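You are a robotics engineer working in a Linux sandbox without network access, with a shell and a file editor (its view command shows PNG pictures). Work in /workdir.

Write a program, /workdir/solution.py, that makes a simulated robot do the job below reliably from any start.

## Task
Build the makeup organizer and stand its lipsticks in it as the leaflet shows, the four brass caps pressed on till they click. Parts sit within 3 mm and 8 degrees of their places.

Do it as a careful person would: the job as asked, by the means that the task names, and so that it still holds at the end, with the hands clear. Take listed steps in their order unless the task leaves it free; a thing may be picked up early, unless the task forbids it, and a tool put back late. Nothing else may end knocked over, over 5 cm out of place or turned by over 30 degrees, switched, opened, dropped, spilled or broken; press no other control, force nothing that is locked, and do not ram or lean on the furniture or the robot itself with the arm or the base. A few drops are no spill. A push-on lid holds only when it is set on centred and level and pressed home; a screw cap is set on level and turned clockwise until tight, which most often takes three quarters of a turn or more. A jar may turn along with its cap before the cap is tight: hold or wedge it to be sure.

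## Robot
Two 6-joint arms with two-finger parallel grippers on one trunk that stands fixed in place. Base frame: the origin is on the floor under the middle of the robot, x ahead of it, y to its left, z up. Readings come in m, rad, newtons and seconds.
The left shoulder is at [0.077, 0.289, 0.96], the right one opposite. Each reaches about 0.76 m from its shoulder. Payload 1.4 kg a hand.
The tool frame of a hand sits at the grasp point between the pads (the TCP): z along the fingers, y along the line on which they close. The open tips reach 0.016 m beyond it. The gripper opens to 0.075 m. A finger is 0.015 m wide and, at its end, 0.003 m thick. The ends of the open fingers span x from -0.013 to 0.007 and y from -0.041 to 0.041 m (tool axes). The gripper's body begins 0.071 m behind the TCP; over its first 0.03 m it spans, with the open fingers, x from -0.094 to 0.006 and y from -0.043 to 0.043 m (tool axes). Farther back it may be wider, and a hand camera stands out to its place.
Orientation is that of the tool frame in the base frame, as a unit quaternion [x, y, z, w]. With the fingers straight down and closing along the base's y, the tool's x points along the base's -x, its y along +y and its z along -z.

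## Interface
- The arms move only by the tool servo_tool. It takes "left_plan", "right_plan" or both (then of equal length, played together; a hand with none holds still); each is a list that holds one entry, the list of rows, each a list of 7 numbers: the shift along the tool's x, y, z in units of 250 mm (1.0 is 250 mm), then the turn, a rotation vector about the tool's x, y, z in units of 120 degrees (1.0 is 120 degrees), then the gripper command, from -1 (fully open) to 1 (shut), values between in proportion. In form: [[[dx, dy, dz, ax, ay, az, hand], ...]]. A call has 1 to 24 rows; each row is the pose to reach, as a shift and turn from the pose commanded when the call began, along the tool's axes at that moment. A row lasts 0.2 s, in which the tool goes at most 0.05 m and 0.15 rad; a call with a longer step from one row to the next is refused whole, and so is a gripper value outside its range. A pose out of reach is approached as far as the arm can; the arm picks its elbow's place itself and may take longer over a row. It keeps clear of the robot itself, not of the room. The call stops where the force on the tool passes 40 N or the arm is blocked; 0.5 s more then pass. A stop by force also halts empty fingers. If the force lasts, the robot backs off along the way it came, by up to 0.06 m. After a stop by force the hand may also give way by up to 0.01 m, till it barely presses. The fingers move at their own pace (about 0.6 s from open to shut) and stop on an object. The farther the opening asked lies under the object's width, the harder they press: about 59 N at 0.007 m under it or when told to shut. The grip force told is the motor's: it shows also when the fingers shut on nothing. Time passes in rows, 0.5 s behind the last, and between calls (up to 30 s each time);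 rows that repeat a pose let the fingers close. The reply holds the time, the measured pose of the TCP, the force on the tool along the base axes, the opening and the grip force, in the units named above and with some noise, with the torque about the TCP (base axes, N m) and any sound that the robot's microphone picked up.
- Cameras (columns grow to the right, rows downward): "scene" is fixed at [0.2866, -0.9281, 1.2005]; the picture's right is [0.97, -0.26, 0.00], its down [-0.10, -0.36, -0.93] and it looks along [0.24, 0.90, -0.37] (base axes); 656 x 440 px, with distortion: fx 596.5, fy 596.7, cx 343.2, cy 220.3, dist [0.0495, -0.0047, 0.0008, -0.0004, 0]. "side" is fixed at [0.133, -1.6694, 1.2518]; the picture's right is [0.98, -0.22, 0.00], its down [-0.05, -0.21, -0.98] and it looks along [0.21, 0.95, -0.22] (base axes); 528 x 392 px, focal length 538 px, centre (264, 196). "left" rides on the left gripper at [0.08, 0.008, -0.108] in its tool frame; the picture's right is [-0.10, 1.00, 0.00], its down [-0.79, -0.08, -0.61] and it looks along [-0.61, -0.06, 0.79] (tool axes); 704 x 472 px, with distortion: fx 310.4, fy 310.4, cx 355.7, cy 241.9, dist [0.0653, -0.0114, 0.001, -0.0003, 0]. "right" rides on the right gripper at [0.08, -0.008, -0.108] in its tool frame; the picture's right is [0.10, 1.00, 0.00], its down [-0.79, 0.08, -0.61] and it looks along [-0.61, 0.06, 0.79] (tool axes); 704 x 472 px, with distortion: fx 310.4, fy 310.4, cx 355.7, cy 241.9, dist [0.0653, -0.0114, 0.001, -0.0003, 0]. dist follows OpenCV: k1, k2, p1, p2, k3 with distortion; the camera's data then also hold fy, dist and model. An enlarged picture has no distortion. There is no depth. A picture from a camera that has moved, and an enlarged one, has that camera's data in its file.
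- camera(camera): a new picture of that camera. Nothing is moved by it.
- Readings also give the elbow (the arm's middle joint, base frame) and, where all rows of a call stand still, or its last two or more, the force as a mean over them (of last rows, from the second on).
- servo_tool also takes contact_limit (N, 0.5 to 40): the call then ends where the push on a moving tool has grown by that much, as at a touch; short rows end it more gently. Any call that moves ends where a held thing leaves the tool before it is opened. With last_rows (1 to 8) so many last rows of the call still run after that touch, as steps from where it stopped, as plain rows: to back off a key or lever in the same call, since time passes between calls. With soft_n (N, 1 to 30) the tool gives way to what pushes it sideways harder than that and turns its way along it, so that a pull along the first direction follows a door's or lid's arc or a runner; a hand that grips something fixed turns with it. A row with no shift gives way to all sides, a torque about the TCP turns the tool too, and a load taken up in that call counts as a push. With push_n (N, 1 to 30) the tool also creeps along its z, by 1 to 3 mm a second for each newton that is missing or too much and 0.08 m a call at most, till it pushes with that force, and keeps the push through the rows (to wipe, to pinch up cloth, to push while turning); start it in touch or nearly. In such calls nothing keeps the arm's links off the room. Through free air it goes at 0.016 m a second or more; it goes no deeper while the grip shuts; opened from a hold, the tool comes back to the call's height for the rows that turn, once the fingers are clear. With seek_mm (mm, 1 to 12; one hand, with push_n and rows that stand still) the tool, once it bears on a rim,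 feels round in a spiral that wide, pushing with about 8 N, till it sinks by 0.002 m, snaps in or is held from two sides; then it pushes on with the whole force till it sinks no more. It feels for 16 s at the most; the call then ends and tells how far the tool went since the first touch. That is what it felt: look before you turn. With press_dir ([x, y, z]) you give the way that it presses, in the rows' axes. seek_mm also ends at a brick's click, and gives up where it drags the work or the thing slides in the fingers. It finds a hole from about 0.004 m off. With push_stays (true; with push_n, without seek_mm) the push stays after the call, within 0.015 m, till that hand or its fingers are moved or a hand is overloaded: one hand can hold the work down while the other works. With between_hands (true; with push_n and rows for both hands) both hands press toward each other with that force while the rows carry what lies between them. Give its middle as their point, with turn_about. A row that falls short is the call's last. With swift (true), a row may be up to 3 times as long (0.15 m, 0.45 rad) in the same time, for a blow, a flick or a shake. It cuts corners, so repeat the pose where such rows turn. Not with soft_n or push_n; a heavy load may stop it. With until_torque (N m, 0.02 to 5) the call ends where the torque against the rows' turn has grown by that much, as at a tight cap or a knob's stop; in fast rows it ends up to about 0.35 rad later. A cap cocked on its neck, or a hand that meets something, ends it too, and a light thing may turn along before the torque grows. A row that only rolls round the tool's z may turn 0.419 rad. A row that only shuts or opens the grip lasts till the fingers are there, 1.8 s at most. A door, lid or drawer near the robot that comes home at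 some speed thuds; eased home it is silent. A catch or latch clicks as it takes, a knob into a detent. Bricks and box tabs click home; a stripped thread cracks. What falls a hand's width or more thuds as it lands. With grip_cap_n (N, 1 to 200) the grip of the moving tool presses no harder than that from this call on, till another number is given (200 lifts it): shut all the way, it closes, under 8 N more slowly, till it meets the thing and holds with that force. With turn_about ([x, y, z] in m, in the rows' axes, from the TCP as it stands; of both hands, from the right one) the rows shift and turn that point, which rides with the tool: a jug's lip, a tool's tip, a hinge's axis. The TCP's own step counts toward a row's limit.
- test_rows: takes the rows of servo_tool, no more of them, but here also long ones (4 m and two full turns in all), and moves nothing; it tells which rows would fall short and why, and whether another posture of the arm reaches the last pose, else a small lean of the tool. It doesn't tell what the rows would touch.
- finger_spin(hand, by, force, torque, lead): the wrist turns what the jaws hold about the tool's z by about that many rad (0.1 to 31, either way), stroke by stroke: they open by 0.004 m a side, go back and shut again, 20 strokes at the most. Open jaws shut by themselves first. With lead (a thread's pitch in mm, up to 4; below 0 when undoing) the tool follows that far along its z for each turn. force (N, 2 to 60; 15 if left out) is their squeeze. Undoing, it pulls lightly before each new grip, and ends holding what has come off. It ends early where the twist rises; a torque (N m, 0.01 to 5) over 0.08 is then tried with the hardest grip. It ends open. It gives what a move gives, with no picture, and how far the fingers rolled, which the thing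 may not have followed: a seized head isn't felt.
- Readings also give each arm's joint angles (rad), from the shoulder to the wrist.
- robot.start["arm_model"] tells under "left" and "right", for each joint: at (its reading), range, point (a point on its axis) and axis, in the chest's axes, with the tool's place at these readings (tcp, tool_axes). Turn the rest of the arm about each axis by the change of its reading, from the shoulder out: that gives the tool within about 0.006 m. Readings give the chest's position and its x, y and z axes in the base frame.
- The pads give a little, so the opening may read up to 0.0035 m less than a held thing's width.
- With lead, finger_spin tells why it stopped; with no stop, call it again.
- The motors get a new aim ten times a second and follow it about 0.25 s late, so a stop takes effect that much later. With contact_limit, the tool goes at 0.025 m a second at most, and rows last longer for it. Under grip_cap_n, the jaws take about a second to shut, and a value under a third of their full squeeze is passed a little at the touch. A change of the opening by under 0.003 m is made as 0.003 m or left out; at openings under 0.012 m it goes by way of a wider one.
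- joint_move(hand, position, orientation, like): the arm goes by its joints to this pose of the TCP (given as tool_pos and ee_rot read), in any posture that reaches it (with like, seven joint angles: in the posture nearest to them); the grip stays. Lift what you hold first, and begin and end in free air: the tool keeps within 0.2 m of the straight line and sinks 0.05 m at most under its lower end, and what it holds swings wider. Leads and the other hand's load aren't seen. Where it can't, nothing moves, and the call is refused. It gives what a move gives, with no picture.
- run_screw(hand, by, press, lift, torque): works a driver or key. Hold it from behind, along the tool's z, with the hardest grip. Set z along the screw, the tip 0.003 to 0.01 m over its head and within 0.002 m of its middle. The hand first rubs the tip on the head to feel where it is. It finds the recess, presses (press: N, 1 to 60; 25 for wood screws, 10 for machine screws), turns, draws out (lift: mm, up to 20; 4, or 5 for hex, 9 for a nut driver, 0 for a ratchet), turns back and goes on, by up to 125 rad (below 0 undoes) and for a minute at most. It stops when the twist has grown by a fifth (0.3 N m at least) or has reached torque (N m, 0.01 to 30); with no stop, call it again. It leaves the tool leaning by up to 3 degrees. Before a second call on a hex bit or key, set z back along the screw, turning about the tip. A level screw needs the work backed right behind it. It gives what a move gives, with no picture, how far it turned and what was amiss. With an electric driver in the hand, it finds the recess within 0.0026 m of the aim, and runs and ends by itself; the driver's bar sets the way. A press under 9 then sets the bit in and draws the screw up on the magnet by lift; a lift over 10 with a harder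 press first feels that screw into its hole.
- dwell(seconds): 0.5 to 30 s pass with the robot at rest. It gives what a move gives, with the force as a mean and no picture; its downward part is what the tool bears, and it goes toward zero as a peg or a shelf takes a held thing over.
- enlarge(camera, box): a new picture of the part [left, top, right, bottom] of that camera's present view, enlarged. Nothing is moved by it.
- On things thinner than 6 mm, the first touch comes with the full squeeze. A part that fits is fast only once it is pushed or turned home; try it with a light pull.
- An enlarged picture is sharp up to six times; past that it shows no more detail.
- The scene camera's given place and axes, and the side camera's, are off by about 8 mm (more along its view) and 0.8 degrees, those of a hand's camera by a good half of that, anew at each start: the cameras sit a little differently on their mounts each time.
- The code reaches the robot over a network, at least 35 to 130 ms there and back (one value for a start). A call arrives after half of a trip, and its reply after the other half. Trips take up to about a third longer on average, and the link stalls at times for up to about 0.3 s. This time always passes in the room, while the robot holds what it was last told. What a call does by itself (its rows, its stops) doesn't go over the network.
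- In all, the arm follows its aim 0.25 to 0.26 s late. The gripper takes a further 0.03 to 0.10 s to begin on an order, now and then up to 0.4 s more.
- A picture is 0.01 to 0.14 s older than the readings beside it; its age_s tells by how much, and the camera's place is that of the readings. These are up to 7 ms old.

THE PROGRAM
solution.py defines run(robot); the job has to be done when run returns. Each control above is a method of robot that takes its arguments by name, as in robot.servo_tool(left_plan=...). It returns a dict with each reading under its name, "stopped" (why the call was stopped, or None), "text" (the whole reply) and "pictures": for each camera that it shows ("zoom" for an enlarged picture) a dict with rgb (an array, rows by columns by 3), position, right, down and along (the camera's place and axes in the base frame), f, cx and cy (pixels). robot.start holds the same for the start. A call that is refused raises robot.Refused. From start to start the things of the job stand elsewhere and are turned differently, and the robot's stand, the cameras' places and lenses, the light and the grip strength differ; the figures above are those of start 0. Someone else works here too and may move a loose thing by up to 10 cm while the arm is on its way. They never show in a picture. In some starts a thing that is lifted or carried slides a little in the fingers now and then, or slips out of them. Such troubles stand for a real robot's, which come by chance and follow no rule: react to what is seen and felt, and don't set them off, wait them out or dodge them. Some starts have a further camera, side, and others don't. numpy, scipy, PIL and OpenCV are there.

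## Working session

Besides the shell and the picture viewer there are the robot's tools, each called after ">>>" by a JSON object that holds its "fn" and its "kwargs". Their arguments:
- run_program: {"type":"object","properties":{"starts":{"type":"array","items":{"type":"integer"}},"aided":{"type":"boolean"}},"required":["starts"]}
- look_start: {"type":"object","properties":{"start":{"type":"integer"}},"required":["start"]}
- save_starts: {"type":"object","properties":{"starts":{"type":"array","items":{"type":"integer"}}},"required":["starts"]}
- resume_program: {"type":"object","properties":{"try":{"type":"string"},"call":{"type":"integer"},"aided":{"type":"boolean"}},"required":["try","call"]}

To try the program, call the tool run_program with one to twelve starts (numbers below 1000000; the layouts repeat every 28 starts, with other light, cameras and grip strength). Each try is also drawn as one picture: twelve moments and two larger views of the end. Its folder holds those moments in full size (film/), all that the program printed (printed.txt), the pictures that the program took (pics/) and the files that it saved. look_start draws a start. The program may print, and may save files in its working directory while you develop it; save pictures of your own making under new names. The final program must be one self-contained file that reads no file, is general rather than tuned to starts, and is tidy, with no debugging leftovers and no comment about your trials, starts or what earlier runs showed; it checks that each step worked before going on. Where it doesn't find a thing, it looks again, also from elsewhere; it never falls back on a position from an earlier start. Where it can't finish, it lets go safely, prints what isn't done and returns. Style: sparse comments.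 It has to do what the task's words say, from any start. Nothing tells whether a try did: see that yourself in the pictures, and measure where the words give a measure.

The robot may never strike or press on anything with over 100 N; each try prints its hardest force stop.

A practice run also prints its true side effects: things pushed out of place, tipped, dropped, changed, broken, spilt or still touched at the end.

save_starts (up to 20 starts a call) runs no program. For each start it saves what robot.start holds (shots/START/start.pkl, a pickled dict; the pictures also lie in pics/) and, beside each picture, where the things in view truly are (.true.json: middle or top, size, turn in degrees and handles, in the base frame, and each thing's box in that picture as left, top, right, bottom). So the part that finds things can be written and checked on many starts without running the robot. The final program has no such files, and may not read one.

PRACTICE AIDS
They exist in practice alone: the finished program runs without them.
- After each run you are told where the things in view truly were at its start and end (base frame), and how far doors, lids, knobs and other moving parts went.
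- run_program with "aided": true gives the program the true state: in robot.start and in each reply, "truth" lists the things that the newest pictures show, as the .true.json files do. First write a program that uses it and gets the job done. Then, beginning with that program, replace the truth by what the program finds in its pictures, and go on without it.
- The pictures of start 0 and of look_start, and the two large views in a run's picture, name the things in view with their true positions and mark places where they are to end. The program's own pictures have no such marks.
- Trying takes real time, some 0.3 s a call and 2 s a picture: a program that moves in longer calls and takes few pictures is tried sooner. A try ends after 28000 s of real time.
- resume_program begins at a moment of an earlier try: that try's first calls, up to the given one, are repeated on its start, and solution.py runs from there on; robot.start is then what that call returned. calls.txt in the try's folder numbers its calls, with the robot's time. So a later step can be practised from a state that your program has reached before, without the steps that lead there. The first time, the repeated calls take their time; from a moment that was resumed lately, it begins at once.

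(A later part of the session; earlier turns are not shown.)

>>> {"fn": "run_program", "kwargs": {"starts": [10], "aided": true}}

```text
start 10: the program ran to its end; ended at 1 s after 9 calls; force stops 0; side effects: none; picture: runs/003_start10/film.png
truly, at the start (base frame, m): organizer base middle [0.609, -0.045, 0.78], turned -102.0 degrees; bamboo wall panel middle [0.484, -0.245, 0.773], turned -101.0 degrees; bamboo wall panel middle [0.476, -0.289, 0.773], turned -101.0 degrees; bamboo wall panel middle [0.467, -0.333, 0.773], turned -101.0 degrees; organizer deck middle [0.62, 0.255, 0.755], turned -90.0 degrees; small pink drawer middle [0.455, 0.452, 0.763], turned -115.0 degrees; small pink drawer middle [0.456, 0.225, 0.763], turned 101.0 degrees; long divider middle [0.632, -0.327, 0.762], turned 18.0 degrees; short divider middle [0.459, -0.373, 0.762], turned -101.0 degrees; short divider middle [0.451, -0.412, 0.762], turned -101.0 degrees; framed mirror panel middle [0.67, -0.315, 0.8], turned -72.0 degrees; green brush cup middle [0.573, -0.597, 0.777], turned 5.0 degrees; red lipstick tube middle [0.474, -0.113, 0.778], turned -59.0 degrees; purple lipstick tube middle [0.376, -0.281, 0.778], turned 35.0 degrees; orange lipstick tube middle [0.368, -0.023, 0.778], turned -81.0 degrees; brass rod cap middle [0.37, -0.172, 0.747], turned 13.0 degrees
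truly, at the end (base frame, m): organizer base middle [0.609, -0.045, 0.78], turned -102.0 degrees; bamboo wall panel middle [0.484, -0.245, 0.773], turned -101.0 degrees; bamboo wall panel middle [0.476, -0.289, 0.773], turned -101.0 degrees; bamboo wall panel middle [0.467, -0.333, 0.773], turned -101.0 degrees; organizer deck middle [0.62, 0.255, 0.755], turned -90.0 degrees; small pink drawer middle [0.455, 0.452, 0.763], turned -115.0 degrees; small pink drawer middle [0.456, 0.225, 0.763], turned 101.0 degrees; long divider middle [0.632, -0.327, 0.762], turned 18.0 degrees; short divider middle [0.459, -0.373, 0.762], turned -101.0 degrees; short divider middle [0.451, -0.412, 0.762], turned -101.0 degrees; framed mirror panel middle [0.67, -0.315, 0.8], turned -72.0 degrees; green brush cup middle [0.573, -0.597, 0.777], turned 5.0 degrees; red lipstick tube middle [0.474, -0.113, 0.778], turned -59.0 degrees; purple lipstick tube middle [0.376, -0.281, 0.778], turned 35.0 degrees; orange lipstick tube middle [0.368, -0.023, 0.778], turned -81.0 degrees; brass rod cap middle [0.37, -0.172, 0.747], turned 13.0 degrees
and cy of its own ['stopped', 'text', '6.34 times; it has an f, cx and cy of its own', 'truth', 'pictures']
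c {'position': array([ 0.3362, -1.0685,  1.088 ]), 'right': array([ 0.9877, -0.1564,  0.    ]), 'down': array([-0.0416, -0.2625, -0.964 ]), 'along': array([ 0.1508,  0.9522, -0.2658]), 'f': 3260.5, 'cx': -512.6, 'cy': 417.9, 'age_s': 0.132, 'rgb': (444, 656, 3)} 5.56 times; it has an f, cx and cy of its own ['stopped', 'text', '5.56 times; it has an f, cx and cy of its own', 'truth', 'pictures']
d {'position': array([ 0.3362, -1.0685,  1.088 ]), 'right': array([ 0.9877, -0.1564,  0.    ]), 'down': array([-0.0416, -0.2625, -0.964 ]), 'along': array([ 0.1508,  0.9522, -0.2658]), 'f': 3267.4, 'cx': -1007.6, 'cy': 362.3, 'age_s': 0.135, 'rgb': (444, 656, 3)} 5.57 times; it has an f, cx and cy of its own ['stopped', 'text', '5.57 times; it has an f, cx and cy of its own', 'truth', 'pictures']
e {'position': array([ 0.3362, -1.0685,  1.088 ]), 'right': array([ 0.9877, -0.1564,  0.    ]), 'down': array([-0.0416, -0.2625, -0.964 ]), 'along': array([ 0.1508,  0.9522, -0.2658]), 'f': 3229.0, 'cx': -422.6, 'cy': 223.4, 'age_s': 0.115, 'rgb': (444, 656, 3)} 5.51 times; it has an f, cx and cy of its own ['stopped', 'text', '5.51 times; it has an f, cx and cy of its own', 'truth', 'pictures']
f {'position': array([ 0.3362, -1.0685,  1.088 ]), 'right': array([ 0.9877, -0.1564,  0.    ]), 'down': array([-0.0416, -0.2625, -0.964 ]), 'along': array([ 0.1508,  0.9522, -0.2658]), 'f': 3075.2, 'cx': -775.0, 'cy': 106.0, 'age_s': 0.105, 'rgb': (444, 656, 3)} 5.25 times; it has an f, cx and cy of its own ['stopped', 'text', '5.25 times; it has an f, cx and cy of its own', 'truth', 'pictures']
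g {'position': array([ 0.3362, -1.0685,  1.088 ]), 'right': array([ 0.9877, -0.1564,  0.    ]), 'down': array([-0.0416, -0.2625, -0.964 ]), 'along': array([ 0.1508,  0.9522, -0.2658]), 'f': 1374.5, 'cx': 137.5, 'cy': 94.2, 'age_s': 0.108, 'rgb': (444, 656, 3)} 2.34 times; it has an f, cx and cy of its own ['stopped', 'text', '2.34 times; it has an f, cx and cy of its own', 'truth', 'pictures']
h {'position': array([ 0.3362, -1.0685,  1.088 ]), 'right': array([ 0.9877, -0.1564,  0.    ]), 'down': array([-0.0416, -0.2625, -0.964 ]), 'along': array([ 0.1508,  0.9522, -0.2658]), 'f': 2138.8, 'cx': 303.1, 'cy': 295.7, 'age_s': 0.131, 'rgb': (444, 656, 3)} 3.65 times; it has an f, cx and cy of its own ['stopped', 'text', '3.65 times; it has an f, cx and cy of its own', 'truth', 'pictures']
```

```bash
cd /workdir; ls -R runs/003_start10; cd runs/003_start10; python3 -c "
import cv2,numpy as np
ims=[cv2.imread(n+'.png') for n in 'abcdef']
cv2.imwrite('/tmp/leaf.png',np.vstack([np.hstack(ims[i*2:i*2+2]) for i in range(3)]))
"
```

```text
runs/003_start10:
a.png
all.png
b.png
c.png
calls.txt
d.png
e.png
f.png
film
film.png
g.png
h.png
pics
printed.txt
solution.py

runs/003_start10/film:
00_0s.png
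01_0s.png
02_0s.png
03_0s.png
04_0s.png
05_0s.png
06_1s.png
07_1s.png
08_1s.png
09_1s.png
10_1s.png
11_1s.png

runs/003_start10/pics:
000_left.json
000_left.png
000_right.json
000_right.png
000_scene.json
000_scene.png
000_side.json
000_side.png
001_zoom.json
001_zoom.png
002_zoom.json
002_zoom.png
003_zoom.json
003_zoom.png
004_zoom.json
004_zoom.png
005_zoom.json
005_zoom.png
006_zoom.json
006_zoom.png
007_zoom.json
007_zoom.png
008_zoom.json
008_zoom.png
009_zoom.json
009_zoom.png
```

View /tmp/leaf.png

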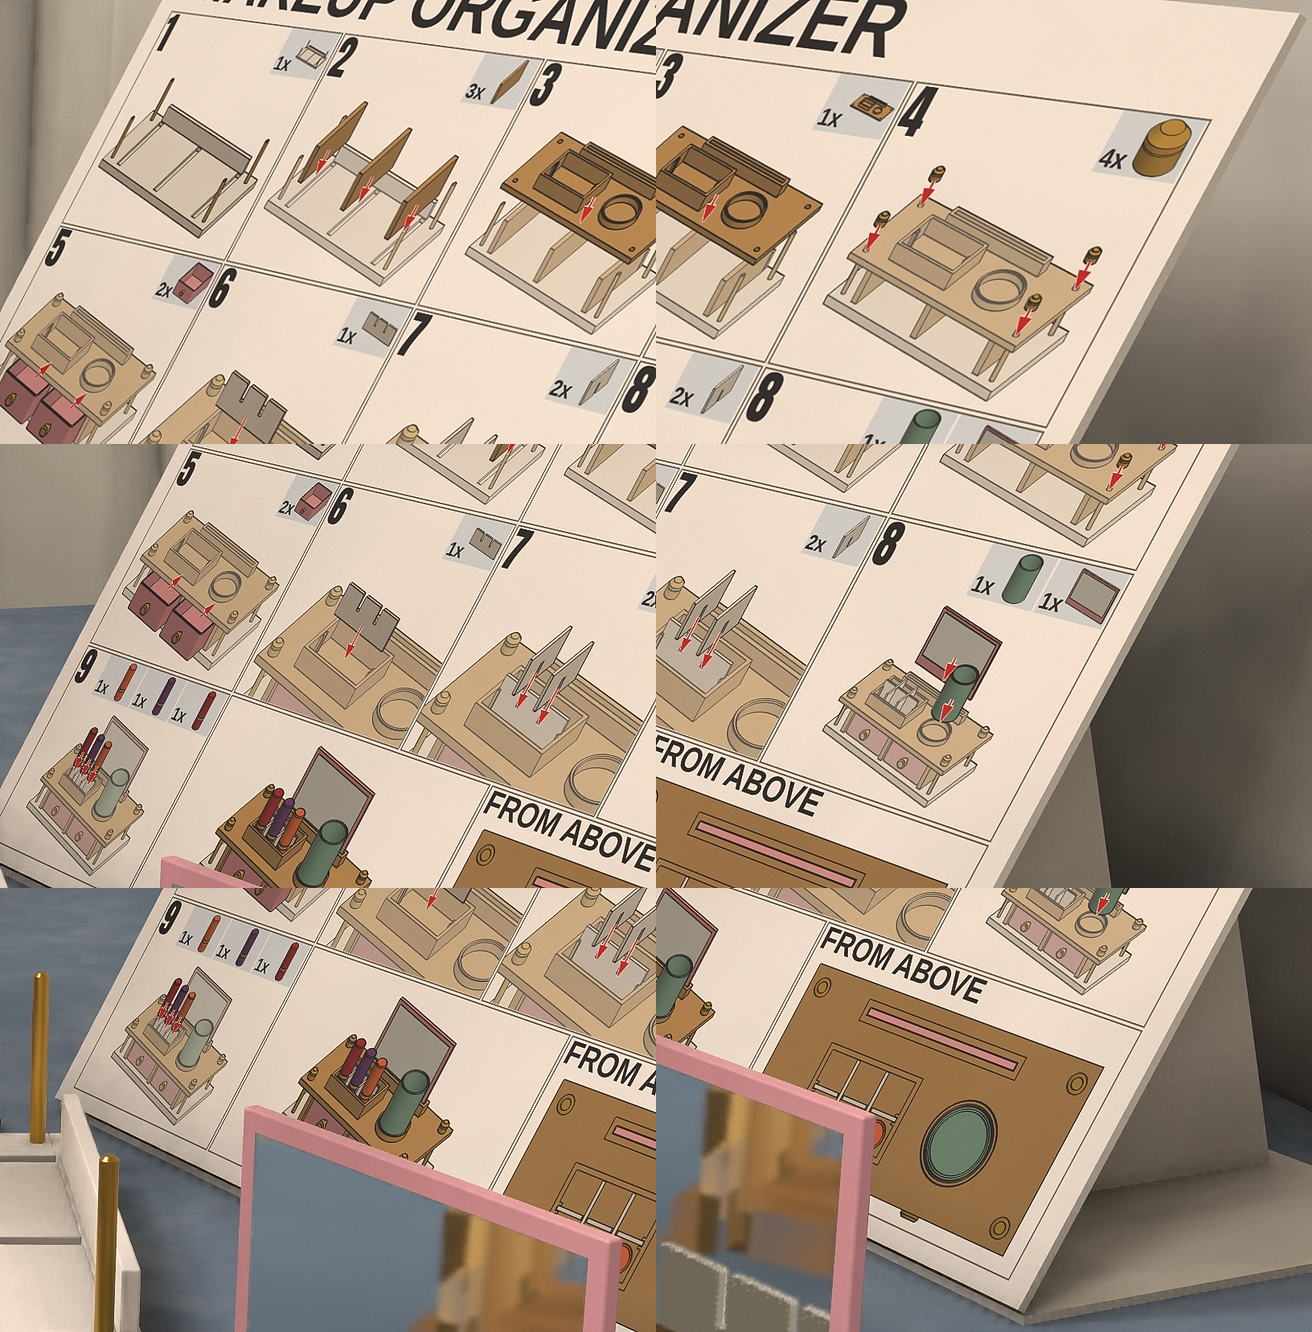

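View /workdir/runs/003_start10/film.png

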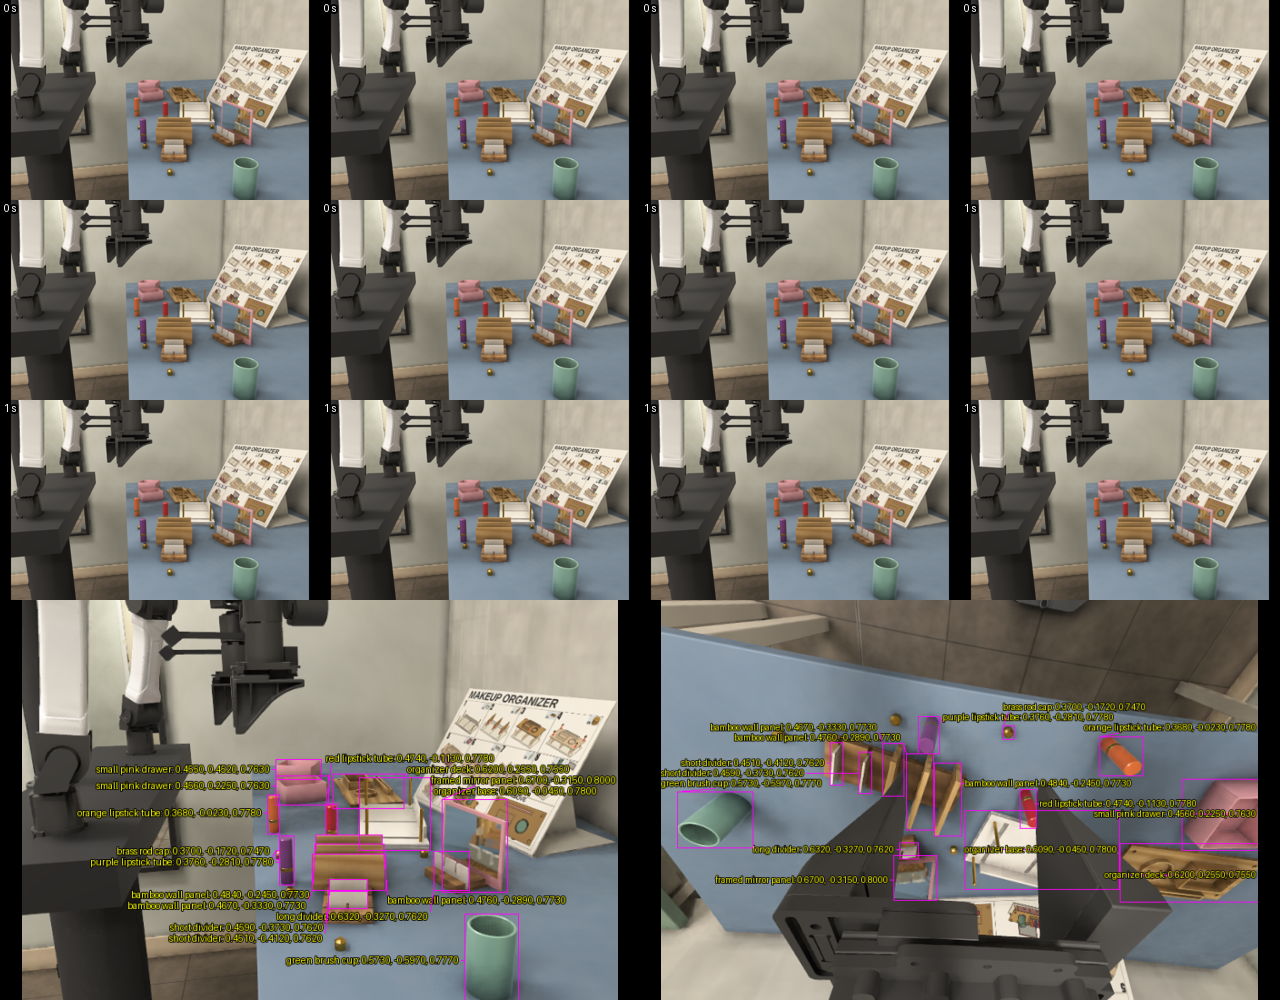

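```bash
cd /workdir; mkdir -p dev; cat > dev/truth.py <<'E'
import json,glob,pickle,numpy as np
def things(s):
    d={}
    for f in glob.glob(f'/workdir/shots/{s}/pics/*.true.json'):
        for t in json.load(open(f))['things']:
            d[(t['name'],tuple(t.get('centre',t.get('top',[]))))]=t
    return [d[k] for k in sorted(d)]
if __name__=='__main__':
    for s in range(40):
        T=things(s)
        def g(n): return ' '.join('(%.2f %.2f %d)'%(t['centre'][0],t['centre'][1],t['yaw']) for t in T if n in t['name'])
        def h(n): return ' '.join('(%.2f %.2f)'%(t['centre'][0],t['centre'][1]) for t in T if n in t['name'])
        w=[t for t in T if 'wall' in t['name']]
        print(s,'B',g('base'),'D',g('deck'),'W',np.mean([t['centre'][:2] for t in w],0).round(2),w[0]['yaw'],'M',g('mirror'),'dr',g('drawer'),'cup',h('cup'),'L',h('lip'),'c',h('cap'),set(t['name'] for t in T)-set(t['name'] for t in things(0)) or '',set(t['foot_top_z'][0] for t in T if 'base' in t['name']))
E
python3 dev/truth.py
```

```text
0 B (0.60 -0.02 -78) D (0.64 0.33 -94) W [ 0.47 -0.26] -83.0 M (0.68 -0.25 -93) dr (0.46 0.24 124) (0.47 0.47 -10) cup (0.61 -0.45) L (0.46 -0.10) (0.43 0.08) (0.45 0.02) c (0.41 -0.01)  {0.74}
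1 B (0.55 0.17 4) D (0.61 0.42 -89) W [ 0.49 -0.17] -88.0 M (0.64 -0.13 -89) dr (0.42 0.35 -112) (0.44 0.55 116) cup (0.40 -0.37) L (0.47 -0.00) (0.76 -0.16) (0.33 0.18) c (0.55 0.00)  {0.74}
2 B (0.54 0.07 177) D (0.64 0.34 -87) W [ 0.52 -0.09] -91.0 M (0.68 -0.17 -117) dr (0.43 0.41 -57) (0.53 0.59 87) cup (0.51 -0.35) L (0.43 -0.05) (0.37 -0.10) (0.53 0.30) c (0.53 0.19)  {0.74}
3 B (0.61 0.07 91) D (0.66 0.45 -111) W [ 0.53 -0.18] -93.0 M (0.69 -0.21 -96) dr (0.41 0.50 114) (0.43 0.34 -72) cup (0.55 -0.42) L (0.38 0.07) (0.50 -0.08) (0.42 0.01) c (0.43 0.20)  {0.74}
4 B (0.57 -0.04 -179) D (0.65 0.33 -87) W [ 0.47 -0.32] -98.0 M (0.69 -0.29 -85) dr (0.47 0.42 69) (0.48 0.22 -107) cup (0.76 -0.46) L (0.57 0.09) (0.38 -0.41) (0.50 -0.18) c (0.56 -0.23)  {0.74}
5 B (0.60 0.14 -75) D (0.71 0.55 -176) W [ 0.53 -0.14] -80.0 M (0.71 -0.10 -99) dr (0.43 0.54 -134) (0.46 0.40 -99) cup (0.68 -0.26) L (0.47 0.17) (0.47 0.10) (0.40 0.02) c (0.39 -0.23)  {0.74}
6 B (0.64 -0.08 -94) D (0.64 0.31 74) W [ 0.5  -0.31] -72.0 M (0.76 -0.42 -107) dr (0.45 0.25 26) (0.47 -0.02 -116) cup (0.72 -0.54) L (0.75 -0.16) (0.43 -0.15) (0.51 -0.19) c (0.50 -0.52)  {0.74}
7 B (0.56 0.16 -99) D (0.60 0.50 -75) W [ 0.47 -0.1 ] -86.0 M (0.64 -0.11 -94) dr (0.40 0.54 121) (0.42 0.39 4) cup (0.33 -0.04) L (0.43 0.12) (0.31 0.14) (0.38 0.05) c (0.67 -0.03)  {0.74}
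8 B (0.56 -0.05 119) D (0.61 0.26 -91) W [ 0.47 -0.29] -77.0 M (0.63 -0.29 -90) dr (0.40 0.36 15) (0.41 0.21 -112) cup (0.41 -0.50) L (0.38 0.06) (0.38 -0.03) (0.40 -0.11) c (0.37 -0.28)  {0.74}
9 B (0.58 0.03 99) D (0.63 0.36 98) W [ 0.53 -0.25] -99.0 M (0.68 -0.21 -81) dr (0.42 0.25 -93) (0.43 0.41 -82) cup (0.79 -0.25) L (0.40 0.06) (0.40 0.11) (0.40 -0.12) c (0.41 -0.20)  {0.74}
10 B (0.61 -0.04 -102) D (0.62 0.26 -90) W [ 0.48 -0.29] -101.0 M (0.67 -0.32 -72) dr (0.46 0.45 -115) (0.46 0.23 101) cup (0.57 -0.60) L (0.37 -0.02) (0.38 -0.28) (0.47 -0.11) c (0.37 -0.17)  {0.74}
11 B (0.51 0.25 -83) D (0.52 0.56 -89) W [ 0.39 -0.01] -124.0 M (0.55 -0.03 -91) dr (0.33 0.72 154) (0.35 0.46 -76) cup (0.52 -0.19) L (0.27 0.33) (0.36 0.25) (0.31 0.24) c (0.65 0.02)  {0.74}
12 B (0.66 0.11 -95) D (0.79 0.36 -12) W [ 0.5 -0.1] -93.0 M (0.64 -0.15 -101) dr (0.54 0.33 -98) (0.56 0.55 -2) cup (0.73 -0.29) L (0.46 0.02) (0.77 0.03) (0.43 0.13) c (0.49 0.11)  {0.74}
13 B (0.56 0.01 80) D (0.57 0.36 -100) W [ 0.43 -0.31] -79.0 M (0.66 -0.29 -93) dr (0.29 0.09 -100) (0.30 0.36 -175) cup (0.32 -0.38) L (0.34 -0.05) (0.44 0.12) (0.53 -0.21) c (0.25 -0.02)  {0.74}
14 B (0.50 -0.07 -7) D (0.67 0.41 -38) W [ 0.44 -0.29] -97.0 M (0.60 -0.24 -101) dr (0.42 0.23 -73) (0.42 0.41 13) cup (0.69 -0.34) L (0.39 0.06) (0.32 0.16) (0.62 0.10) c (0.54 -0.36)  {0.74}
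15 B (0.60 -0.05 -84) D (0.62 0.29 -95) W [ 0.47 -0.31] -101.0 M (0.65 -0.32 -79) dr (0.42 0.40 -130) (0.42 0.16 -85) cup (0.75 -0.36) L (0.47 -0.05) (0.59 -0.44) (0.45 0.02) c (0.71 -0.20)  {0.74}
16 B (0.58 0.00 -87) D (0.74 0.40 -98) W [ 0.53 -0.26] -87.0 M (0.70 -0.32 -129) dr (0.44 0.23 174) (0.46 0.41 -62) cup (0.39 -0.29) L (0.35 0.27) (0.71 -0.02) (0.48 0.02) c (0.43 -0.07)  {0.74}
17 B (0.56 -0.07 -86) D (0.67 0.39 -85) W [ 0.46 -0.32] -82.0 M (0.67 -0.29 -78) dr (0.40 0.06 4) (0.46 0.28 -91) cup (0.71 -0.43) L (0.43 -0.04) (0.37 -0.37) (0.49 0.18) c (0.66 -0.16)  {0.74}
18 B (0.46 0.00 -95) D (0.63 0.31 174) W [ 0.49 -0.24] -105.0 M (0.62 -0.33 -83) dr (0.38 0.25 -76) (0.41 0.46 85) cup (0.62 -0.47) L (0.31 -0.00) (0.56 -0.10) (0.52 0.20) c (0.41 -0.44)  {0.74}
19 B (0.58 -0.07 -7) D (0.64 0.20 87) W [ 0.54 -0.24] -85.0 M (0.69 -0.26 -68) dr (0.45 0.44 -160) (0.46 0.27 -73) cup (0.38 -0.30) L (0.41 0.00) (0.44 -0.42) (0.44 0.06) c (0.47 -0.37)  {0.74}
20 B (0.63 -0.04 -99) D (0.65 0.32 112) W [ 0.54 -0.35] -95.0 M (0.79 -0.27 -92) dr (0.42 0.35 104) (0.42 0.15 -84) cup (0.42 -0.29) L (0.45 -0.10) (0.47 -0.04) (0.52 0.11) c (0.51 -0.20)  {0.74}
21 B (0.56 -0.11 95) D (0.57 0.22 -90) W [ 0.47 -0.34] -97.0 M (0.72 -0.31 -78) dr (0.38 0.13 -103) (0.40 0.27 -89) cup (0.67 -0.54) L (0.42 -0.22) (0.33 -0.45) (0.41 -0.09) c (0.31 -0.55)  {0.74}
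22 B (0.61 0.03 -87) D (0.73 0.40 -124) W [ 0.52 -0.2 ] -90.0 M (0.70 -0.21 -70) dr (0.40 0.29 -129) (0.50 0.46 47) cup (0.44 -0.36) L (0.64 0.20) (0.37 -0.09) (0.49 0.12) c (0.48 0.04)  {0.74}
23 B (0.60 0.10 2) D (0.61 0.34 -90) W [ 0.51 -0.17] -69.0 M (0.70 -0.16 -68) dr (0.46 0.46 -159) (0.46 0.26 -176) cup (0.46 -0.42) L (0.40 -0.08) (0.37 0.08) (0.78 0.32) c (0.38 0.02)  {0.74}
24 B (0.60 0.02 -175) D (0.63 0.35 -86) W [ 0.54 -0.25] -86.0 M (0.75 -0.20 -101) dr (0.44 0.29 -93) (0.47 0.46 15) cup (0.62 -0.12) L (0.42 0.14) (0.38 -0.29) (0.39 -0.05) c (0.48 0.16)  {0.74}
25 B (0.57 0.03 -87) D (0.74 0.43 155) W [ 0.52 -0.2 ] -90.0 M (0.73 -0.13 -92) dr (0.42 0.30 -72) (0.48 0.50 -167) cup (0.65 -0.45) L (0.44 0.10) (0.38 -0.27) (0.43 -0.06) c (0.40 0.21)  {0.74}
26 B (0.54 0.02 -93) D (0.57 0.35 -90) W [ 0.49 -0.2 ] -84.0 M (0.66 -0.27 -102) dr (0.37 0.34 164) (0.38 0.09 28) cup (0.44 -0.43) L (0.46 0.32) (0.44 0.20) (0.43 0.24) c (0.34 -0.37)  {0.74}
27 B (0.54 -0.09 -80) D (0.65 0.32 -98) W [ 0.47 -0.33] -99.0 M (0.63 -0.35 -119) dr (0.38 0.20 -69) (0.47 0.36 -44) cup (0.34 -0.41) L (0.38 -0.12) (0.38 -0.01) (0.38 0.05) c (0.37 -0.28)  {0.74}
28 B (0.60 -0.02 -78) D (0.64 0.33 -94) W [ 0.47 -0.26] -83.0 M (0.68 -0.25 -93) dr (0.46 0.24 124) (0.47 0.47 -10) cup (0.61 -0.45) L (0.46 -0.10) (0.43 0.08) (0.45 0.02) c (0.41 -0.01)  {0.74}
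29 B (0.55 0.17 4) D (0.61 0.42 -89) W [ 0.49 -0.17] -88.0 M (0.64 -0.13 -89) dr (0.42 0.35 -112) (0.44 0.55 116) cup (0.40 -0.37) L (0.47 -0.00) (0.76 -0.16) (0.33 0.18) c (0.55 0.00)  {0.74}
30 B (0.54 0.07 177) D (0.64 0.34 -87) W [ 0.52 -0.09] -91.0 M (0.68 -0.17 -117) dr (0.43 0.41 -57) (0.53 0.59 87) cup (0.51 -0.35) L (0.43 -0.05) (0.37 -0.10) (0.53 0.30) c (0.53 0.19)  {0.74}
31 B (0.61 0.07 91) D (0.66 0.45 -110) W [ 0.53 -0.18] -93.0 M (0.69 -0.21 -96) dr (0.41 0.50 114) (0.42 0.34 -72) cup (0.55 -0.42) L (0.38 0.07) (0.50 -0.08) (0.42 0.01) c (0.43 0.20)  {0.74}
32 B (0.57 -0.04 -179) D (0.65 0.33 -87) W [ 0.47 -0.32] -98.0 M (0.69 -0.29 -85) dr (0.47 0.42 69) (0.48 0.22 -107) cup (0.76 -0.46) L (0.57 0.09) (0.38 -0.41) (0.50 -0.18) c (0.56 -0.23)  {0.74}
33 B (0.60 0.14 -75) D (0.71 0.55 -176) W [ 0.53 -0.14] -80.0 M (0.71 -0.10 -99) dr (0.43 0.54 -134) (0.46 0.40 -99) cup (0.68 -0.26) L (0.47 0.17) (0.47 0.10) (0.40 0.02) c (0.39 -0.23)  {0.74}
34 B (0.64 -0.08 -94) D (0.64 0.31 74) W [ 0.5  -0.31] -72.0 M (0.76 -0.42 -107) dr (0.45 0.25 26) (0.47 -0.02 -116) cup (0.72 -0.54) L (0.75 -0.16) (0.43 -0.15) (0.51 -0.19) c (0.50 -0.52)  {0.74}
35 B (0.56 0.16 -99) D (0.60 0.50 -75) W [ 0.47 -0.1 ] -86.0 M (0.64 -0.11 -94) dr (0.40 0.54 121) (0.42 0.39 4) cup (0.33 -0.04) L (0.43 0.12) (0.31 0.14) (0.38 0.05) c (0.67 -0.03)  {0.74}
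36 B (0.56 -0.05 119) D (0.61 0.26 -91) W [ 0.47 -0.29] -77.0 M (0.63 -0.29 -90) dr (0.40 0.36 15) (0.41 0.21 -112) cup (0.41 -0.50) L (0.38 0.06) (0.38 -0.03) (0.40 -0.11) c (0.37 -0.28)  {0.74}
37 B (0.58 0.03 99) D (0.63 0.36 98) W [ 0.53 -0.25] -99.0 M (0.68 -0.21 -81) dr (0.42 0.25 -93) (0.43 0.41 -82) cup (0.79 -0.25) L (0.40 0.06) (0.40 0.11) (0.40 -0.12) c (0.41 -0.20)  {0.74}
38 B (0.61 -0.04 -102) D (0.62 0.26 -90) W [ 0.48 -0.29] -101.0 M (0.67 -0.32 -72) dr (0.46 0.45 -115) (0.46 0.23 101) cup (0.57 -0.60) L (0.37 -0.02) (0.38 -0.28) (0.47 -0.11) c (0.37 -0.17)  {0.74}
39 B (0.51 0.25 -83) D (0.52 0.56 -89) W [ 0.39 -0.01] -124.0 M (0.55 -0.03 -91) dr (0.33 0.72 154) (0.35 0.46 -76) cup (0.52 -0.19) L (0.27 0.33) (0.36 0.25) (0.31 0.24) c (0.65 0.02)  {0.74}
```

```bash
cd /workdir; cat > /tmp/m.py <<'E'
import cv2,numpy as np,pickle
ims=[]
for s in range(40):
    st=pickle.load(open(f'shots/{s}/start.pkl','rb'))
    p=st['pictures']['scene']
    print(s,p['position'].round(2),p['rgb'].shape,round(p['f']),'side' in st['pictures'] and st['pictures']['side']['position'].round(2),st['pictures']['left']['rgb'].shape,st['pictures']['left']['f'],st['pictures']['right']['f'],st['left_tool_pos'],st['right_tool_pos'])
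E
python3 /tmp/m.py | head -32
```

```text
0 [ 0.29 -0.93  1.2 ] (440, 656, 3) 596 [ 0.13 -1.67  1.25] (472, 704, 3) 310.4 310.4 [0.3173, 0.1012, 0.9769] [0.2531, -0.4762, 1.0051]
1 [ 0.8  -0.68  1.41] (440, 656, 3) 558 [-0.12 -0.69  1.15] (472, 704, 3) 310.4 310.4 [0.341, 0.2027, 0.9727] [0.2887, -0.4254, 0.9739]
2 [ 0.8  -0.64  1.6 ] (440, 656, 3) 515 [0.26 0.84 1.6 ] (472, 704, 3) 310.4 310.4 [0.2985, 0.148, 0.9759] [0.2813, -0.4391, 1.0192]
3 [ 0.71 -0.64  1.59] (440, 656, 3) 396 [ 0.28 -0.89  1.12] (472, 704, 3) 310.4 310.4 [0.2997, 0.1458, 0.9759] [0.2758, -0.4451, 0.9743]
4 [ 0.38 -0.86  1.47] (440, 656, 3) 460 [-0.53 -1.89  1.63] (472, 704, 3) 310.4 310.4 [0.2661, 0.0713, 1.0003] [0.2339, -0.4959, 0.9749]
5 [ 0.29 -0.51  1.7 ] (440, 656, 3) 439 [-0.1  -1.53  1.22] (472, 704, 3) 310.4 310.4 [0.31, 0.2426, 0.9751] [0.2913, -0.4204, 0.9718]
6 [ 0.2  -0.69  1.66] (440, 656, 3) 467 [ 0.29 -1.32  1.42] (472, 704, 3) 310.4 310.4 [0.2734, 0.0242, 0.9766] [0.2141, -0.5118, 0.975]
7 [ 0.8  -0.79  1.19] (440, 656, 3) 565 [-0.06  0.13  2.19] (472, 704, 3) 310.4 310.4 [0.3134, 0.2388, 0.9743] [0.2895, -0.424, 0.9722]
8 [ 0.19 -0.99  1.1 ] (440, 656, 3) 579 [ 0.73 -2.21  1.4 ] (472, 704, 3) 310.4 310.4 [0.2679, 0.0602, 1.009] [0.215, -0.511, 0.9743]
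9 [ 0.84 -0.72  1.47] (440, 656, 3) 486 [0.28 0.07 1.88] (472, 704, 3) 310.4 310.4 [0.3108, 0.1215, 0.9763] [0.2598, -0.4638, 1.0104]
10 [ 0.34 -1.07  1.09] (440, 656, 3) 586 [ 0.24 -1.67  1.64] (472, 704, 3) 310.4 310.4 [0.272, 0.0353, 0.9759] [0.3141, -0.2388, 0.9967]
11 [ 0.61 -0.79  1.19] (440, 656, 3) 605 [ 0.1  -0.33  1.79] (472, 704, 3) 310.4 310.4 [0.2832, 0.2771, 0.9742] [0.3059, -0.3799, 0.9707]
12 [ 0.03 -0.38  1.71] (440, 656, 3) 411 [ 0.01 -1.17  1.23] (472, 704, 3) 310.4 310.4 [0.2982, 0.15, 1.008] [0.2734, -0.4499, 1.0141]
13 [ 0.53 -0.79  1.46] (440, 656, 3) 446 [-0.33 -1.91  1.73] (472, 704, 3) 310.4 310.4 [0.3089, 0.1285, 0.9759] [0.254, -0.4757, 0.9733]
14 [0.72 0.68 1.65] (440, 656, 3) 385 [ 0.29 -1.28  1.31] (472, 704, 3) 310.4 310.4 [0.2648, 0.0592, 0.9761] [0.3241, -0.2248, 0.9758]
15 [ 0.44 -0.85  1.4 ] (440, 656, 3) 469 [ 0.13 -1.66  1.25] (472, 704, 3) 310.4 310.4 [0.3069, 0.1282, 0.9754] [0.2459, -0.4807, 0.9738]
16 [ 0.61 -1.09  1.68] (440, 656, 3) 605 [-0.15 -0.65  1.21] (472, 704, 3) 310.4 310.4 [0.309, 0.1261, 0.9753] [0.2626, -0.4672, 0.9777]
17 [ 0.71 -0.65  1.64] (440, 656, 3) 384 [-0.09 -1.47  1.63] (472, 704, 3) 310.4 310.4 [0.3156, 0.1053, 0.9756] [0.2611, -0.463, 1.0107]
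18 [ 0.25 -0.94  1.1 ] (440, 656, 3) 536 [ 0.66 -1.22  1.45] (472, 704, 3) 310.4 310.4 [0.2609, 0.0694, 0.9774] [0.2433, -0.4837, 0.9733]
19 [ 0.54 -0.76  1.55] (440, 656, 3) 504 [ 0.28 -0.17  1.89] (472, 704, 3) 310.4 310.4 [0.3119, 0.1154, 0.9768] [0.2447, -0.4843, 1.0276]
20 [ 0.3  -0.63  1.67] (440, 656, 3) 420 [ 0.82 -0.87  1.3 ] (472, 704, 3) 310.4 310.4 [0.3109, 0.1171, 0.9764] [0.2476, -0.48, 0.9729]
21 [ 0.59 -0.76  1.66] (440, 656, 3) 392 [ 0.21 -1.05  1.08] (472, 704, 3) 310.4 310.4 [0.2632, 0.0782, 0.9761] [0.2306, -0.5017, 0.9744]
22 [ 0.83 -0.76  1.44] (440, 656, 3) 570 [ 0.3  -0.15  1.88] (472, 704, 3) 310.4 310.4 [0.2965, 0.1564, 0.9753] [0.2796, -0.4379, 1.0224]
23 [ 0.24 -0.56  1.64] (440, 656, 3) 408 [ 0.02 -1.16  1.13] (472, 704, 3) 310.4 310.4 [0.3297, 0.218, 0.976] [0.2858, -0.4259, 1.0065]
24 [0.24 0.62 1.69] (440, 656, 3) 392 [ 0.51 -0.87  1.31] (472, 704, 3) 310.4 310.4 [0.2667, 0.4552, 0.9739] [0.257, -0.4689, 1.0252]
25 [ 0.15 -0.47  1.71] (440, 656, 3) 466 [-0.39 -0.85  1.36] (472, 704, 3) 310.4 310.4 [0.3013, 0.1401, 1.0207] [0.2703, -0.4566, 0.9969]
26 [-0.42  0.72  2.2 ] (440, 656, 3) 605 [ 0.45 -0.93  1.13] (472, 704, 3) 310.4 310.4 [0.315, 0.1089, 0.9755] [0.2652, -0.4575, 1.0186]
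27 [ 0.46 -0.81  1.46] (440, 656, 3) 440 [-0.3  -1.44  1.51] (472, 704, 3) 310.4 310.4 [0.2651, 0.0633, 0.9762] [0.2408, -0.4876, 0.9994]
28 [ 0.24 -0.54  1.73] (440, 656, 3) 462 [ 0.83 -0.84  1.31] (472, 704, 3) 310.4 310.4 [0.3217, 0.0972, 0.9759] [0.253, -0.4768, 0.974]
29 [ 0.45 -0.86  1.12] (440, 656, 3) 575 [-1.08 -1.49  1.37] (472, 704, 3) 310.4 310.4 [0.2962, 0.1579, 0.9713] [0.2864, -0.4224, 0.9734]
30 [ 0.79 -0.75  1.45] (440, 656, 3) 549 [ 0.24 -0.05  1.91] (472, 704, 3) 310.4 310.4 [0.2985, 0.1484, 0.9756] [0.2808, -0.4384, 0.9741]
31 [ 0.49 -0.92  1.07] (440, 656, 3) 603 [-0.17 -1.53  1.18] (472, 704, 3) 310.4 310.4 [0.2945, 0.1571, 1.0229] [0.2777, -0.4443, 0.9737]
```

```bash
cd /workdir; cat > dev/kin.py <<'E'
import numpy as np,pickle
from scipy.spatial.transform import Rotation as Ro
def rot(v): return Ro.from_rotvec(v).as_matrix()
IDX=[0,1,3,4,5,6]
class Kin:
    def __init__(s,st,h):
        m=st['arm_model'][h]
        s.q0=np.array(m['at'])[IDX]; s.rng=np.array(m['range'])[IDX]
        C=np.array(st['chest axes']).T; c=np.array(st['chest position'])
        s.P=np.array(m['point'])[IDX]@C.T+c; s.A=np.array(m['axis'])[IDX]@C.T
        s.A/=np.linalg.norm(s.A,axis=1)[:,None]
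        s.T0=np.eye(4); s.T0[:3,3]=C@m['tcp']+c; s.T0[:3,:3]=Ro.from_matrix(C@np.array(m['tool_axes']).T).as_matrix()
    def fk(s,q,full=False):
        T=np.eye(4);P=[];A=[]
        for i in range(6):
            P.append(T[:3,:3]@s.P[i]+T[:3,3]);A.append(T[:3,:3]@s.A[i])
            R=rot(s.A[i]*(q[i]-s.q0[i]));E=np.eye(4);E[:3,:3]=R;E[:3,3]=s.P[i]-R@s.P[i]
            T=T@E
        T=T@s.T0
        return (T,np.array(P),np.array(A)) if full else T
if __name__=='__main__':
    np.set_printoptions(precision=4,suppress=True)
    for sn in (0,5,10):
      st=pickle.load(open(f'/workdir/shots/{sn}/start.pkl','rb'))
      for h in('left','right'):
        k=Kin(st,h)
        T,P,A=k.fk([0,0,np.pi/2,np.pi/2,np.pi/2,0],True)
        print(h);print(T[:3]);print(np.hstack([P,A]))
        if sn: break
    print(k.rng)
E
python3 dev/kin.py
```

```text
left
[[-1.      0.0003 -0.0001  0.2812]
 [ 0.0003  1.     -0.      0.2999]
 [ 0.0001 -0.     -1.      1.0437]]
[[ 0.0602  0.3     0.9191  0.      0.     -1.    ]
 [ 0.0802  0.2999  0.96    0.0002  1.      0.    ]
 [ 0.0802  0.3     1.2241  0.0002  1.     -0.    ]
 [ 0.3251  0.2999  1.284   0.0002  1.     -0.    ]
 [ 0.3647  0.2999  1.21    1.     -0.0002 -0.0001]
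 [ 0.3252  0.2999  1.1747  0.0001  0.      1.    ]]
right
[[-1.      0.0002 -0.0001  0.2811]
 [ 0.0002  1.      0.0001 -0.3001]
 [ 0.0001  0.0001 -1.      1.0437]]
[[ 0.06   -0.3     0.9191  0.      0.      1.    ]
 [ 0.0801 -0.3     0.96    0.0002  1.      0.    ]
 [ 0.08   -0.3     1.224   0.0002  1.     -0.    ]
 [ 0.325  -0.3001  1.2839  0.0002  1.      0.    ]
 [ 0.3646 -0.3     1.21   -1.      0.0002  0.0001]
 [ 0.3251 -0.3001  1.1747 -0.      0.0001 -1.    ]]
left
[[-1.      0.0002 -0.0001  0.2812]
 [ 0.0002  1.      0.      0.3001]
 [ 0.0001  0.     -1.      1.0438]]
[[ 0.0603  0.3001  0.9192  0.      0.     -1.    ]
 [ 0.0802  0.3     0.9601  0.0001  1.      0.    ]
 [ 0.0802  0.3001  1.2241  0.0001  1.      0.    ]
 [ 0.3252  0.3001  1.2841  0.0001  1.     -0.    ]
 [ 0.3647  0.3     1.2101  1.     -0.0001 -0.0001]
 [ 0.3253  0.3     1.1748  0.0001 -0.      1.    ]]
left
[[-1.      0.0002 -0.      0.2811]
 [ 0.0002  1.      0.      0.3   ]
 [ 0.      0.     -1.      1.0437]]
[[ 0.0601  0.3001  0.9191  0.      0.     -1.    ]
 [ 0.0801  0.3     0.96    0.0002  1.      0.    ]
 [ 0.0801  0.3001  1.224   0.0002  1.      0.    ]
 [ 0.3251  0.3     1.2839  0.0002  1.      0.    ]
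 [ 0.3646  0.3     1.2099  1.     -0.0002 -0.0001]
 [ 0.3251  0.3001  1.1746  0.     -0.      1.    ]]
[[-2.5831  3.0194]
 [-1.5359  2.0595]
 [ 0.0349  3.0543]
 [-1.5359  1.5359]
 [ 0.0349  3.1067]
 [-2.0595  2.0595]]
```

```bash
cd /workdir; cat > solution.py <<'E'
import cv2, numpy as np, time, pickle
from scipy.spatial.transform import Rotation as Ro
def rot(v): return Ro.from_rotvec(v).as_matrix()
def tool(yaw,tilt,side=0):
    return rot([0,0,np.radians(yaw)])@rot([np.radians(side),0,0])@rot([0,-np.radians(tilt),0])@np.diag([-1.,1,-1])
LOG=[]
def run(robot):
    S={'r':robot.start}
    def call(n,**k):
        t=time.time(); r=getattr(robot,n)(**k); 
        print(n,k if n!='servo_tool' else '',round(time.time()-t,2),list(r.get('pictures',{})),r['stopped'],r.get('time_s'))
        LOG.append((n,k,r))
        if 'left_tool_pos' in r: S['r']=r
        return r
    def pose(h): return np.array(S['r'][h+'_tool_pos']),Ro.from_quat(S['r'][h+'_ee_rot']).as_matrix()
    def move(h,p,R,g=-1):
        p0,R0=pose(h); d=R0.T@(np.array(p)-p0); w=Ro.from_matrix(R0.T@R).as_rotvec()
        n=int(max(np.linalg.norm(d)/.03,np.linalg.norm(w)/.1))+1
        rows=[[*(d*(i+1)/n/.25),*(w*(i+1)/n/np.radians(120)),g] for i in range(n)]
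        r=call('servo_tool',**{h+'_plan':[[[float(x) for x in q] for q in rows]]})
        p1,R1=pose(h); print('   err',(p1-p).round(4),np.degrees(Ro.from_matrix(R1@R.T).as_rotvec()).round(2),r[h+'_force'])
        return r
    def jm(h,p,R):
        try: r=call('joint_move',hand=h,position=[float(x) for x in p],orientation=[float(x) for x in Ro.from_matrix(R).as_quat()])
        except robot.Refused as e: print('refused',e); return
        p1,R1=pose(h); print('   err',(p1-p).round(4),np.degrees(Ro.from_matrix(R1@R.T).as_rotvec()).round(2),r[h+'_force'])
        return r
    r=move('left',[.40,.15,.95],tool(0,10)); print(r['text'])
    r=jm('left',[.35,.4,.98],tool(0,10)); print(r['text'])
    r=call('camera',camera='left'); print(r['text'],list(r))
    r=call('dwell',seconds=.5); print(r['text'])
    r=jm('left',[.62,.33,.92],tool(0,30))
    r=call('camera',camera='left')
    r=jm('left',[.5,.33,.90],tool(0,10))
    r=call('camera',camera='left')
    r=jm('left',[.35,.4,.98],tool(0,10))
    r=move('right',[.45,-.3,.95],tool(0,10))
    r=move('right',[.45,-.3,.95],tool(0,10))
    r=move('right',[.45,-.3,.95],tool(0,10))
    r=move('right',[.45,-.298,.95],tool(0,10))
    r=move('right',[.452,-.298,.95],tool(0,10))
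    r=move('right',[.55,-.1,.93],tool(20,30))
    r=call('camera',camera='right')
    r=call('enlarge',camera='right',box=[200,100,500,300]);print(r['text'])
    r=call('test_rows',right_plan=[[[0,0,.1,0,0,0,-1],[0,0,2,0,0,0,-1]]]);print(r['text'],list(r))
    pickle.dump(LOG,open('log.pkl','wb'))
E
```

```text
(no output)
```

>>> {"fn": "run_program", "kwargs": {"starts": [0], "aided": true}}

```text
start 0: the program ran to its end; ended at 16 s after 18 calls; force stops 0; side effects: none; picture: runs/004_start0/film.png
truly, at the start (base frame, m): organizer base middle [0.602, -0.023, 0.78], turned -78.0 degrees; bamboo wall panel middle [0.464, -0.219, 0.773], turned -83.0 degrees; bamboo wall panel middle [0.469, -0.264, 0.773], turned -83.0 degrees; bamboo wall panel middle [0.475, -0.309, 0.773], turned -83.0 degrees; organizer deck middle [0.642, 0.331, 0.755], turned -94.0 degrees; small pink drawer middle [0.47, 0.469, 0.763], turned -10.0 degrees; small pink drawer middle [0.457, 0.236, 0.763], turned 124.0 degrees; long divider middle [0.641, -0.252, 0.762], turned -3.0 degrees; short divider middle [0.48, -0.348, 0.762], turned -83.0 degrees; short divider middle [0.485, -0.388, 0.762], turned -83.0 degrees; framed mirror panel middle [0.681, -0.254, 0.8], turned -93.0 degrees; green brush cup middle [0.612, -0.446, 0.777], turned 54.0 degrees; red lipstick tube middle [0.451, 0.023, 0.778], turned -92.0 degrees; purple lipstick tube middle [0.43, 0.079, 0.778], turned 45.0 degrees; orange lipstick tube middle [0.459, -0.099, 0.778], turned -102.0 degrees; brass rod cap middle [0.411, -0.007, 0.747], turned -62.0 degrees
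truly, at the end (base frame, m): organizer base middle [0.602, -0.023, 0.78], turned -78.0 degrees; bamboo wall panel middle [0.464, -0.219, 0.773], turned -83.0 degrees; bamboo wall panel middle [0.469, -0.264, 0.773], turned -83.0 degrees; bamboo wall panel middle [0.475, -0.309, 0.773], turned -83.0 degrees; organizer deck middle [0.642, 0.331, 0.755], turned -94.0 degrees; small pink drawer middle [0.47, 0.469, 0.763], turned -10.0 degrees; small pink drawer middle [0.457, 0.236, 0.763], turned 124.0 degrees; long divider middle [0.641, -0.252, 0.762], turned -3.0 degrees; short divider middle [0.48, -0.348, 0.762], turned -83.0 degrees; short divider middle [0.485, -0.388, 0.762], turned -83.0 degrees; framed mirror panel middle [0.681, -0.254, 0.8], turned -93.0 degrees; green brush cup middle [0.612, -0.446, 0.777], turned 54.0 degrees; red lipstick tube middle [0.451, 0.023, 0.778], turned -92.0 degrees; purple lipstick tube middle [0.43, 0.079, 0.778], turned 45.0 degrees; orange lipstick tube middle [0.459, -0.099, 0.778], turned -102.0 degrees; brass rod cap middle [0.411, -0.007, 0.747], turned -62.0 degrees
.6, 0.4]
left_mean force: [4.38, 0.91, 1.33]
left_moment: [0.08, -0.06, 0.06]
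left_finger_gap: 0.075
left_grasp_force: 0.2
left_joint angles: [-0.314, 0.148, 0.0, 1.655, 1.166, 1.531, -0.305]
left_elbow: [0.116, 0.3182, 1.221]
right_tool_pos: [0.2532, -0.4762, 1.0052]
right_ee_rot: [0.003, 1.0, -0.009, -0.001]
right_force: [0.4, 0.8, -0.4]
right_mean force: [0.13, 0.32, -0.06]
right_moment: [0.03, 0.02, 0.01]
right_finger_gap: 0.075
right_grasp_force: 0.1
right_joint angles: [-0.632, 0.084, 0.0, 1.637, 1.41, 1.585, -0.627]
right_elbow: [0.094, -0.3252, 1.223]
chest position: [0.0001, 0.0, 0.96]
chest axes: [[1.0, 0.0, 0.0], [0.0, 1.0, 0.0], [0.0, 0.0, 1.0]]
joint_move {'hand': 'left', 'position': [0.62, 0.33, 0.92], 'orientation': [0.0, 0.9659258262890682, 0.0, 0.2588190451025207]} 1.96 [] None 5.2
   err [-0.0034 -0.0005  0.0068] [-0.13  0.09 -0.39] [-11.2, 0.4, -1.6]
camera {'camera': 'left'} 2.28 ['left'] None None
joint_move {'hand': 'left', 'position': [0.5, 0.33, 0.9], 'orientation': [0.0, 0.9961946980917454, 0.0, 0.08715574274765815]} 1.4 [] None 6.3
   err [ 0.0033 -0.0025 -0.0065] [-0.35  0.13  0.08] [2.1, 0.0, -2.0]
camera {'camera': 'left'} 1.57 ['left'] None None
joint_move {'hand': 'left', 'position': [0.35, 0.4, 0.98], 'orientation': [0.0, 0.9961946980917454, 0.0, 0.08715574274765815]} 1.86 [] None 7.5
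   err [0.0038 0.0022 0.0009] [ 0.65 -0.67  0.4 ] [4.8, 0.1, 2.1]
servo_tool  2.75 [] None 9.9
   err [-0.0053 -0.0002  0.002 ] [0.46 0.71 0.04] [-8.8, -0.4, -3.1]
servo_tool  1.03 [] None 10.7
   err [ 0.0002 -0.0002  0.0009] [ 0.09 -0.1   0.24] [-5.5, -1.4, -0.8]
servo_tool  1.74 [] None 11.5
   err [ 0.0013 -0.0009  0.0012] [-0.09 -0.44 -0.24] [-0.2, -0.7, 0.4]
servo_tool  0.9 [] None 12.3
   err [0.0014 0.0001 0.0006] [-0.24 -0.44  0.09] [-2.6, -0.8, 0.1]
servo_tool  1.02 [] None 13.1
   err [ 0.      0.0003 -0.0018] [-0.12  0.02  0.1 ] [-4.6, -0.2, -1.7]
servo_tool  2.95 [] None 15.3
   err [-0.0022 -0.0024  0.0009] [ 0.3   0.91 -0.33] [-10.3, -4.7, -3.0]
camera {'camera': 'right'} 1.56 ['right'] None None
enlarge {'camera': 'right', 'box': [200, 100, 500, 300]} 1.29 ['zoom'] None None
2.38 times; it has an f, cx and cy of its own
test_rows {'right_plan': [[[0, 0, 0.1, 0, 0, 0, -1], [0, 0, 2, 0, 0, 0, -1]]]} 0.35 [] None None
right hand would fall short: row 2 (row 2: the arm is stretched; short by 0.333 m and 0.0 rad; no clear posture reaches the last pose from here) ['stopped', 'text', 'right hand would fall short', 'truth', 'pictures']
```

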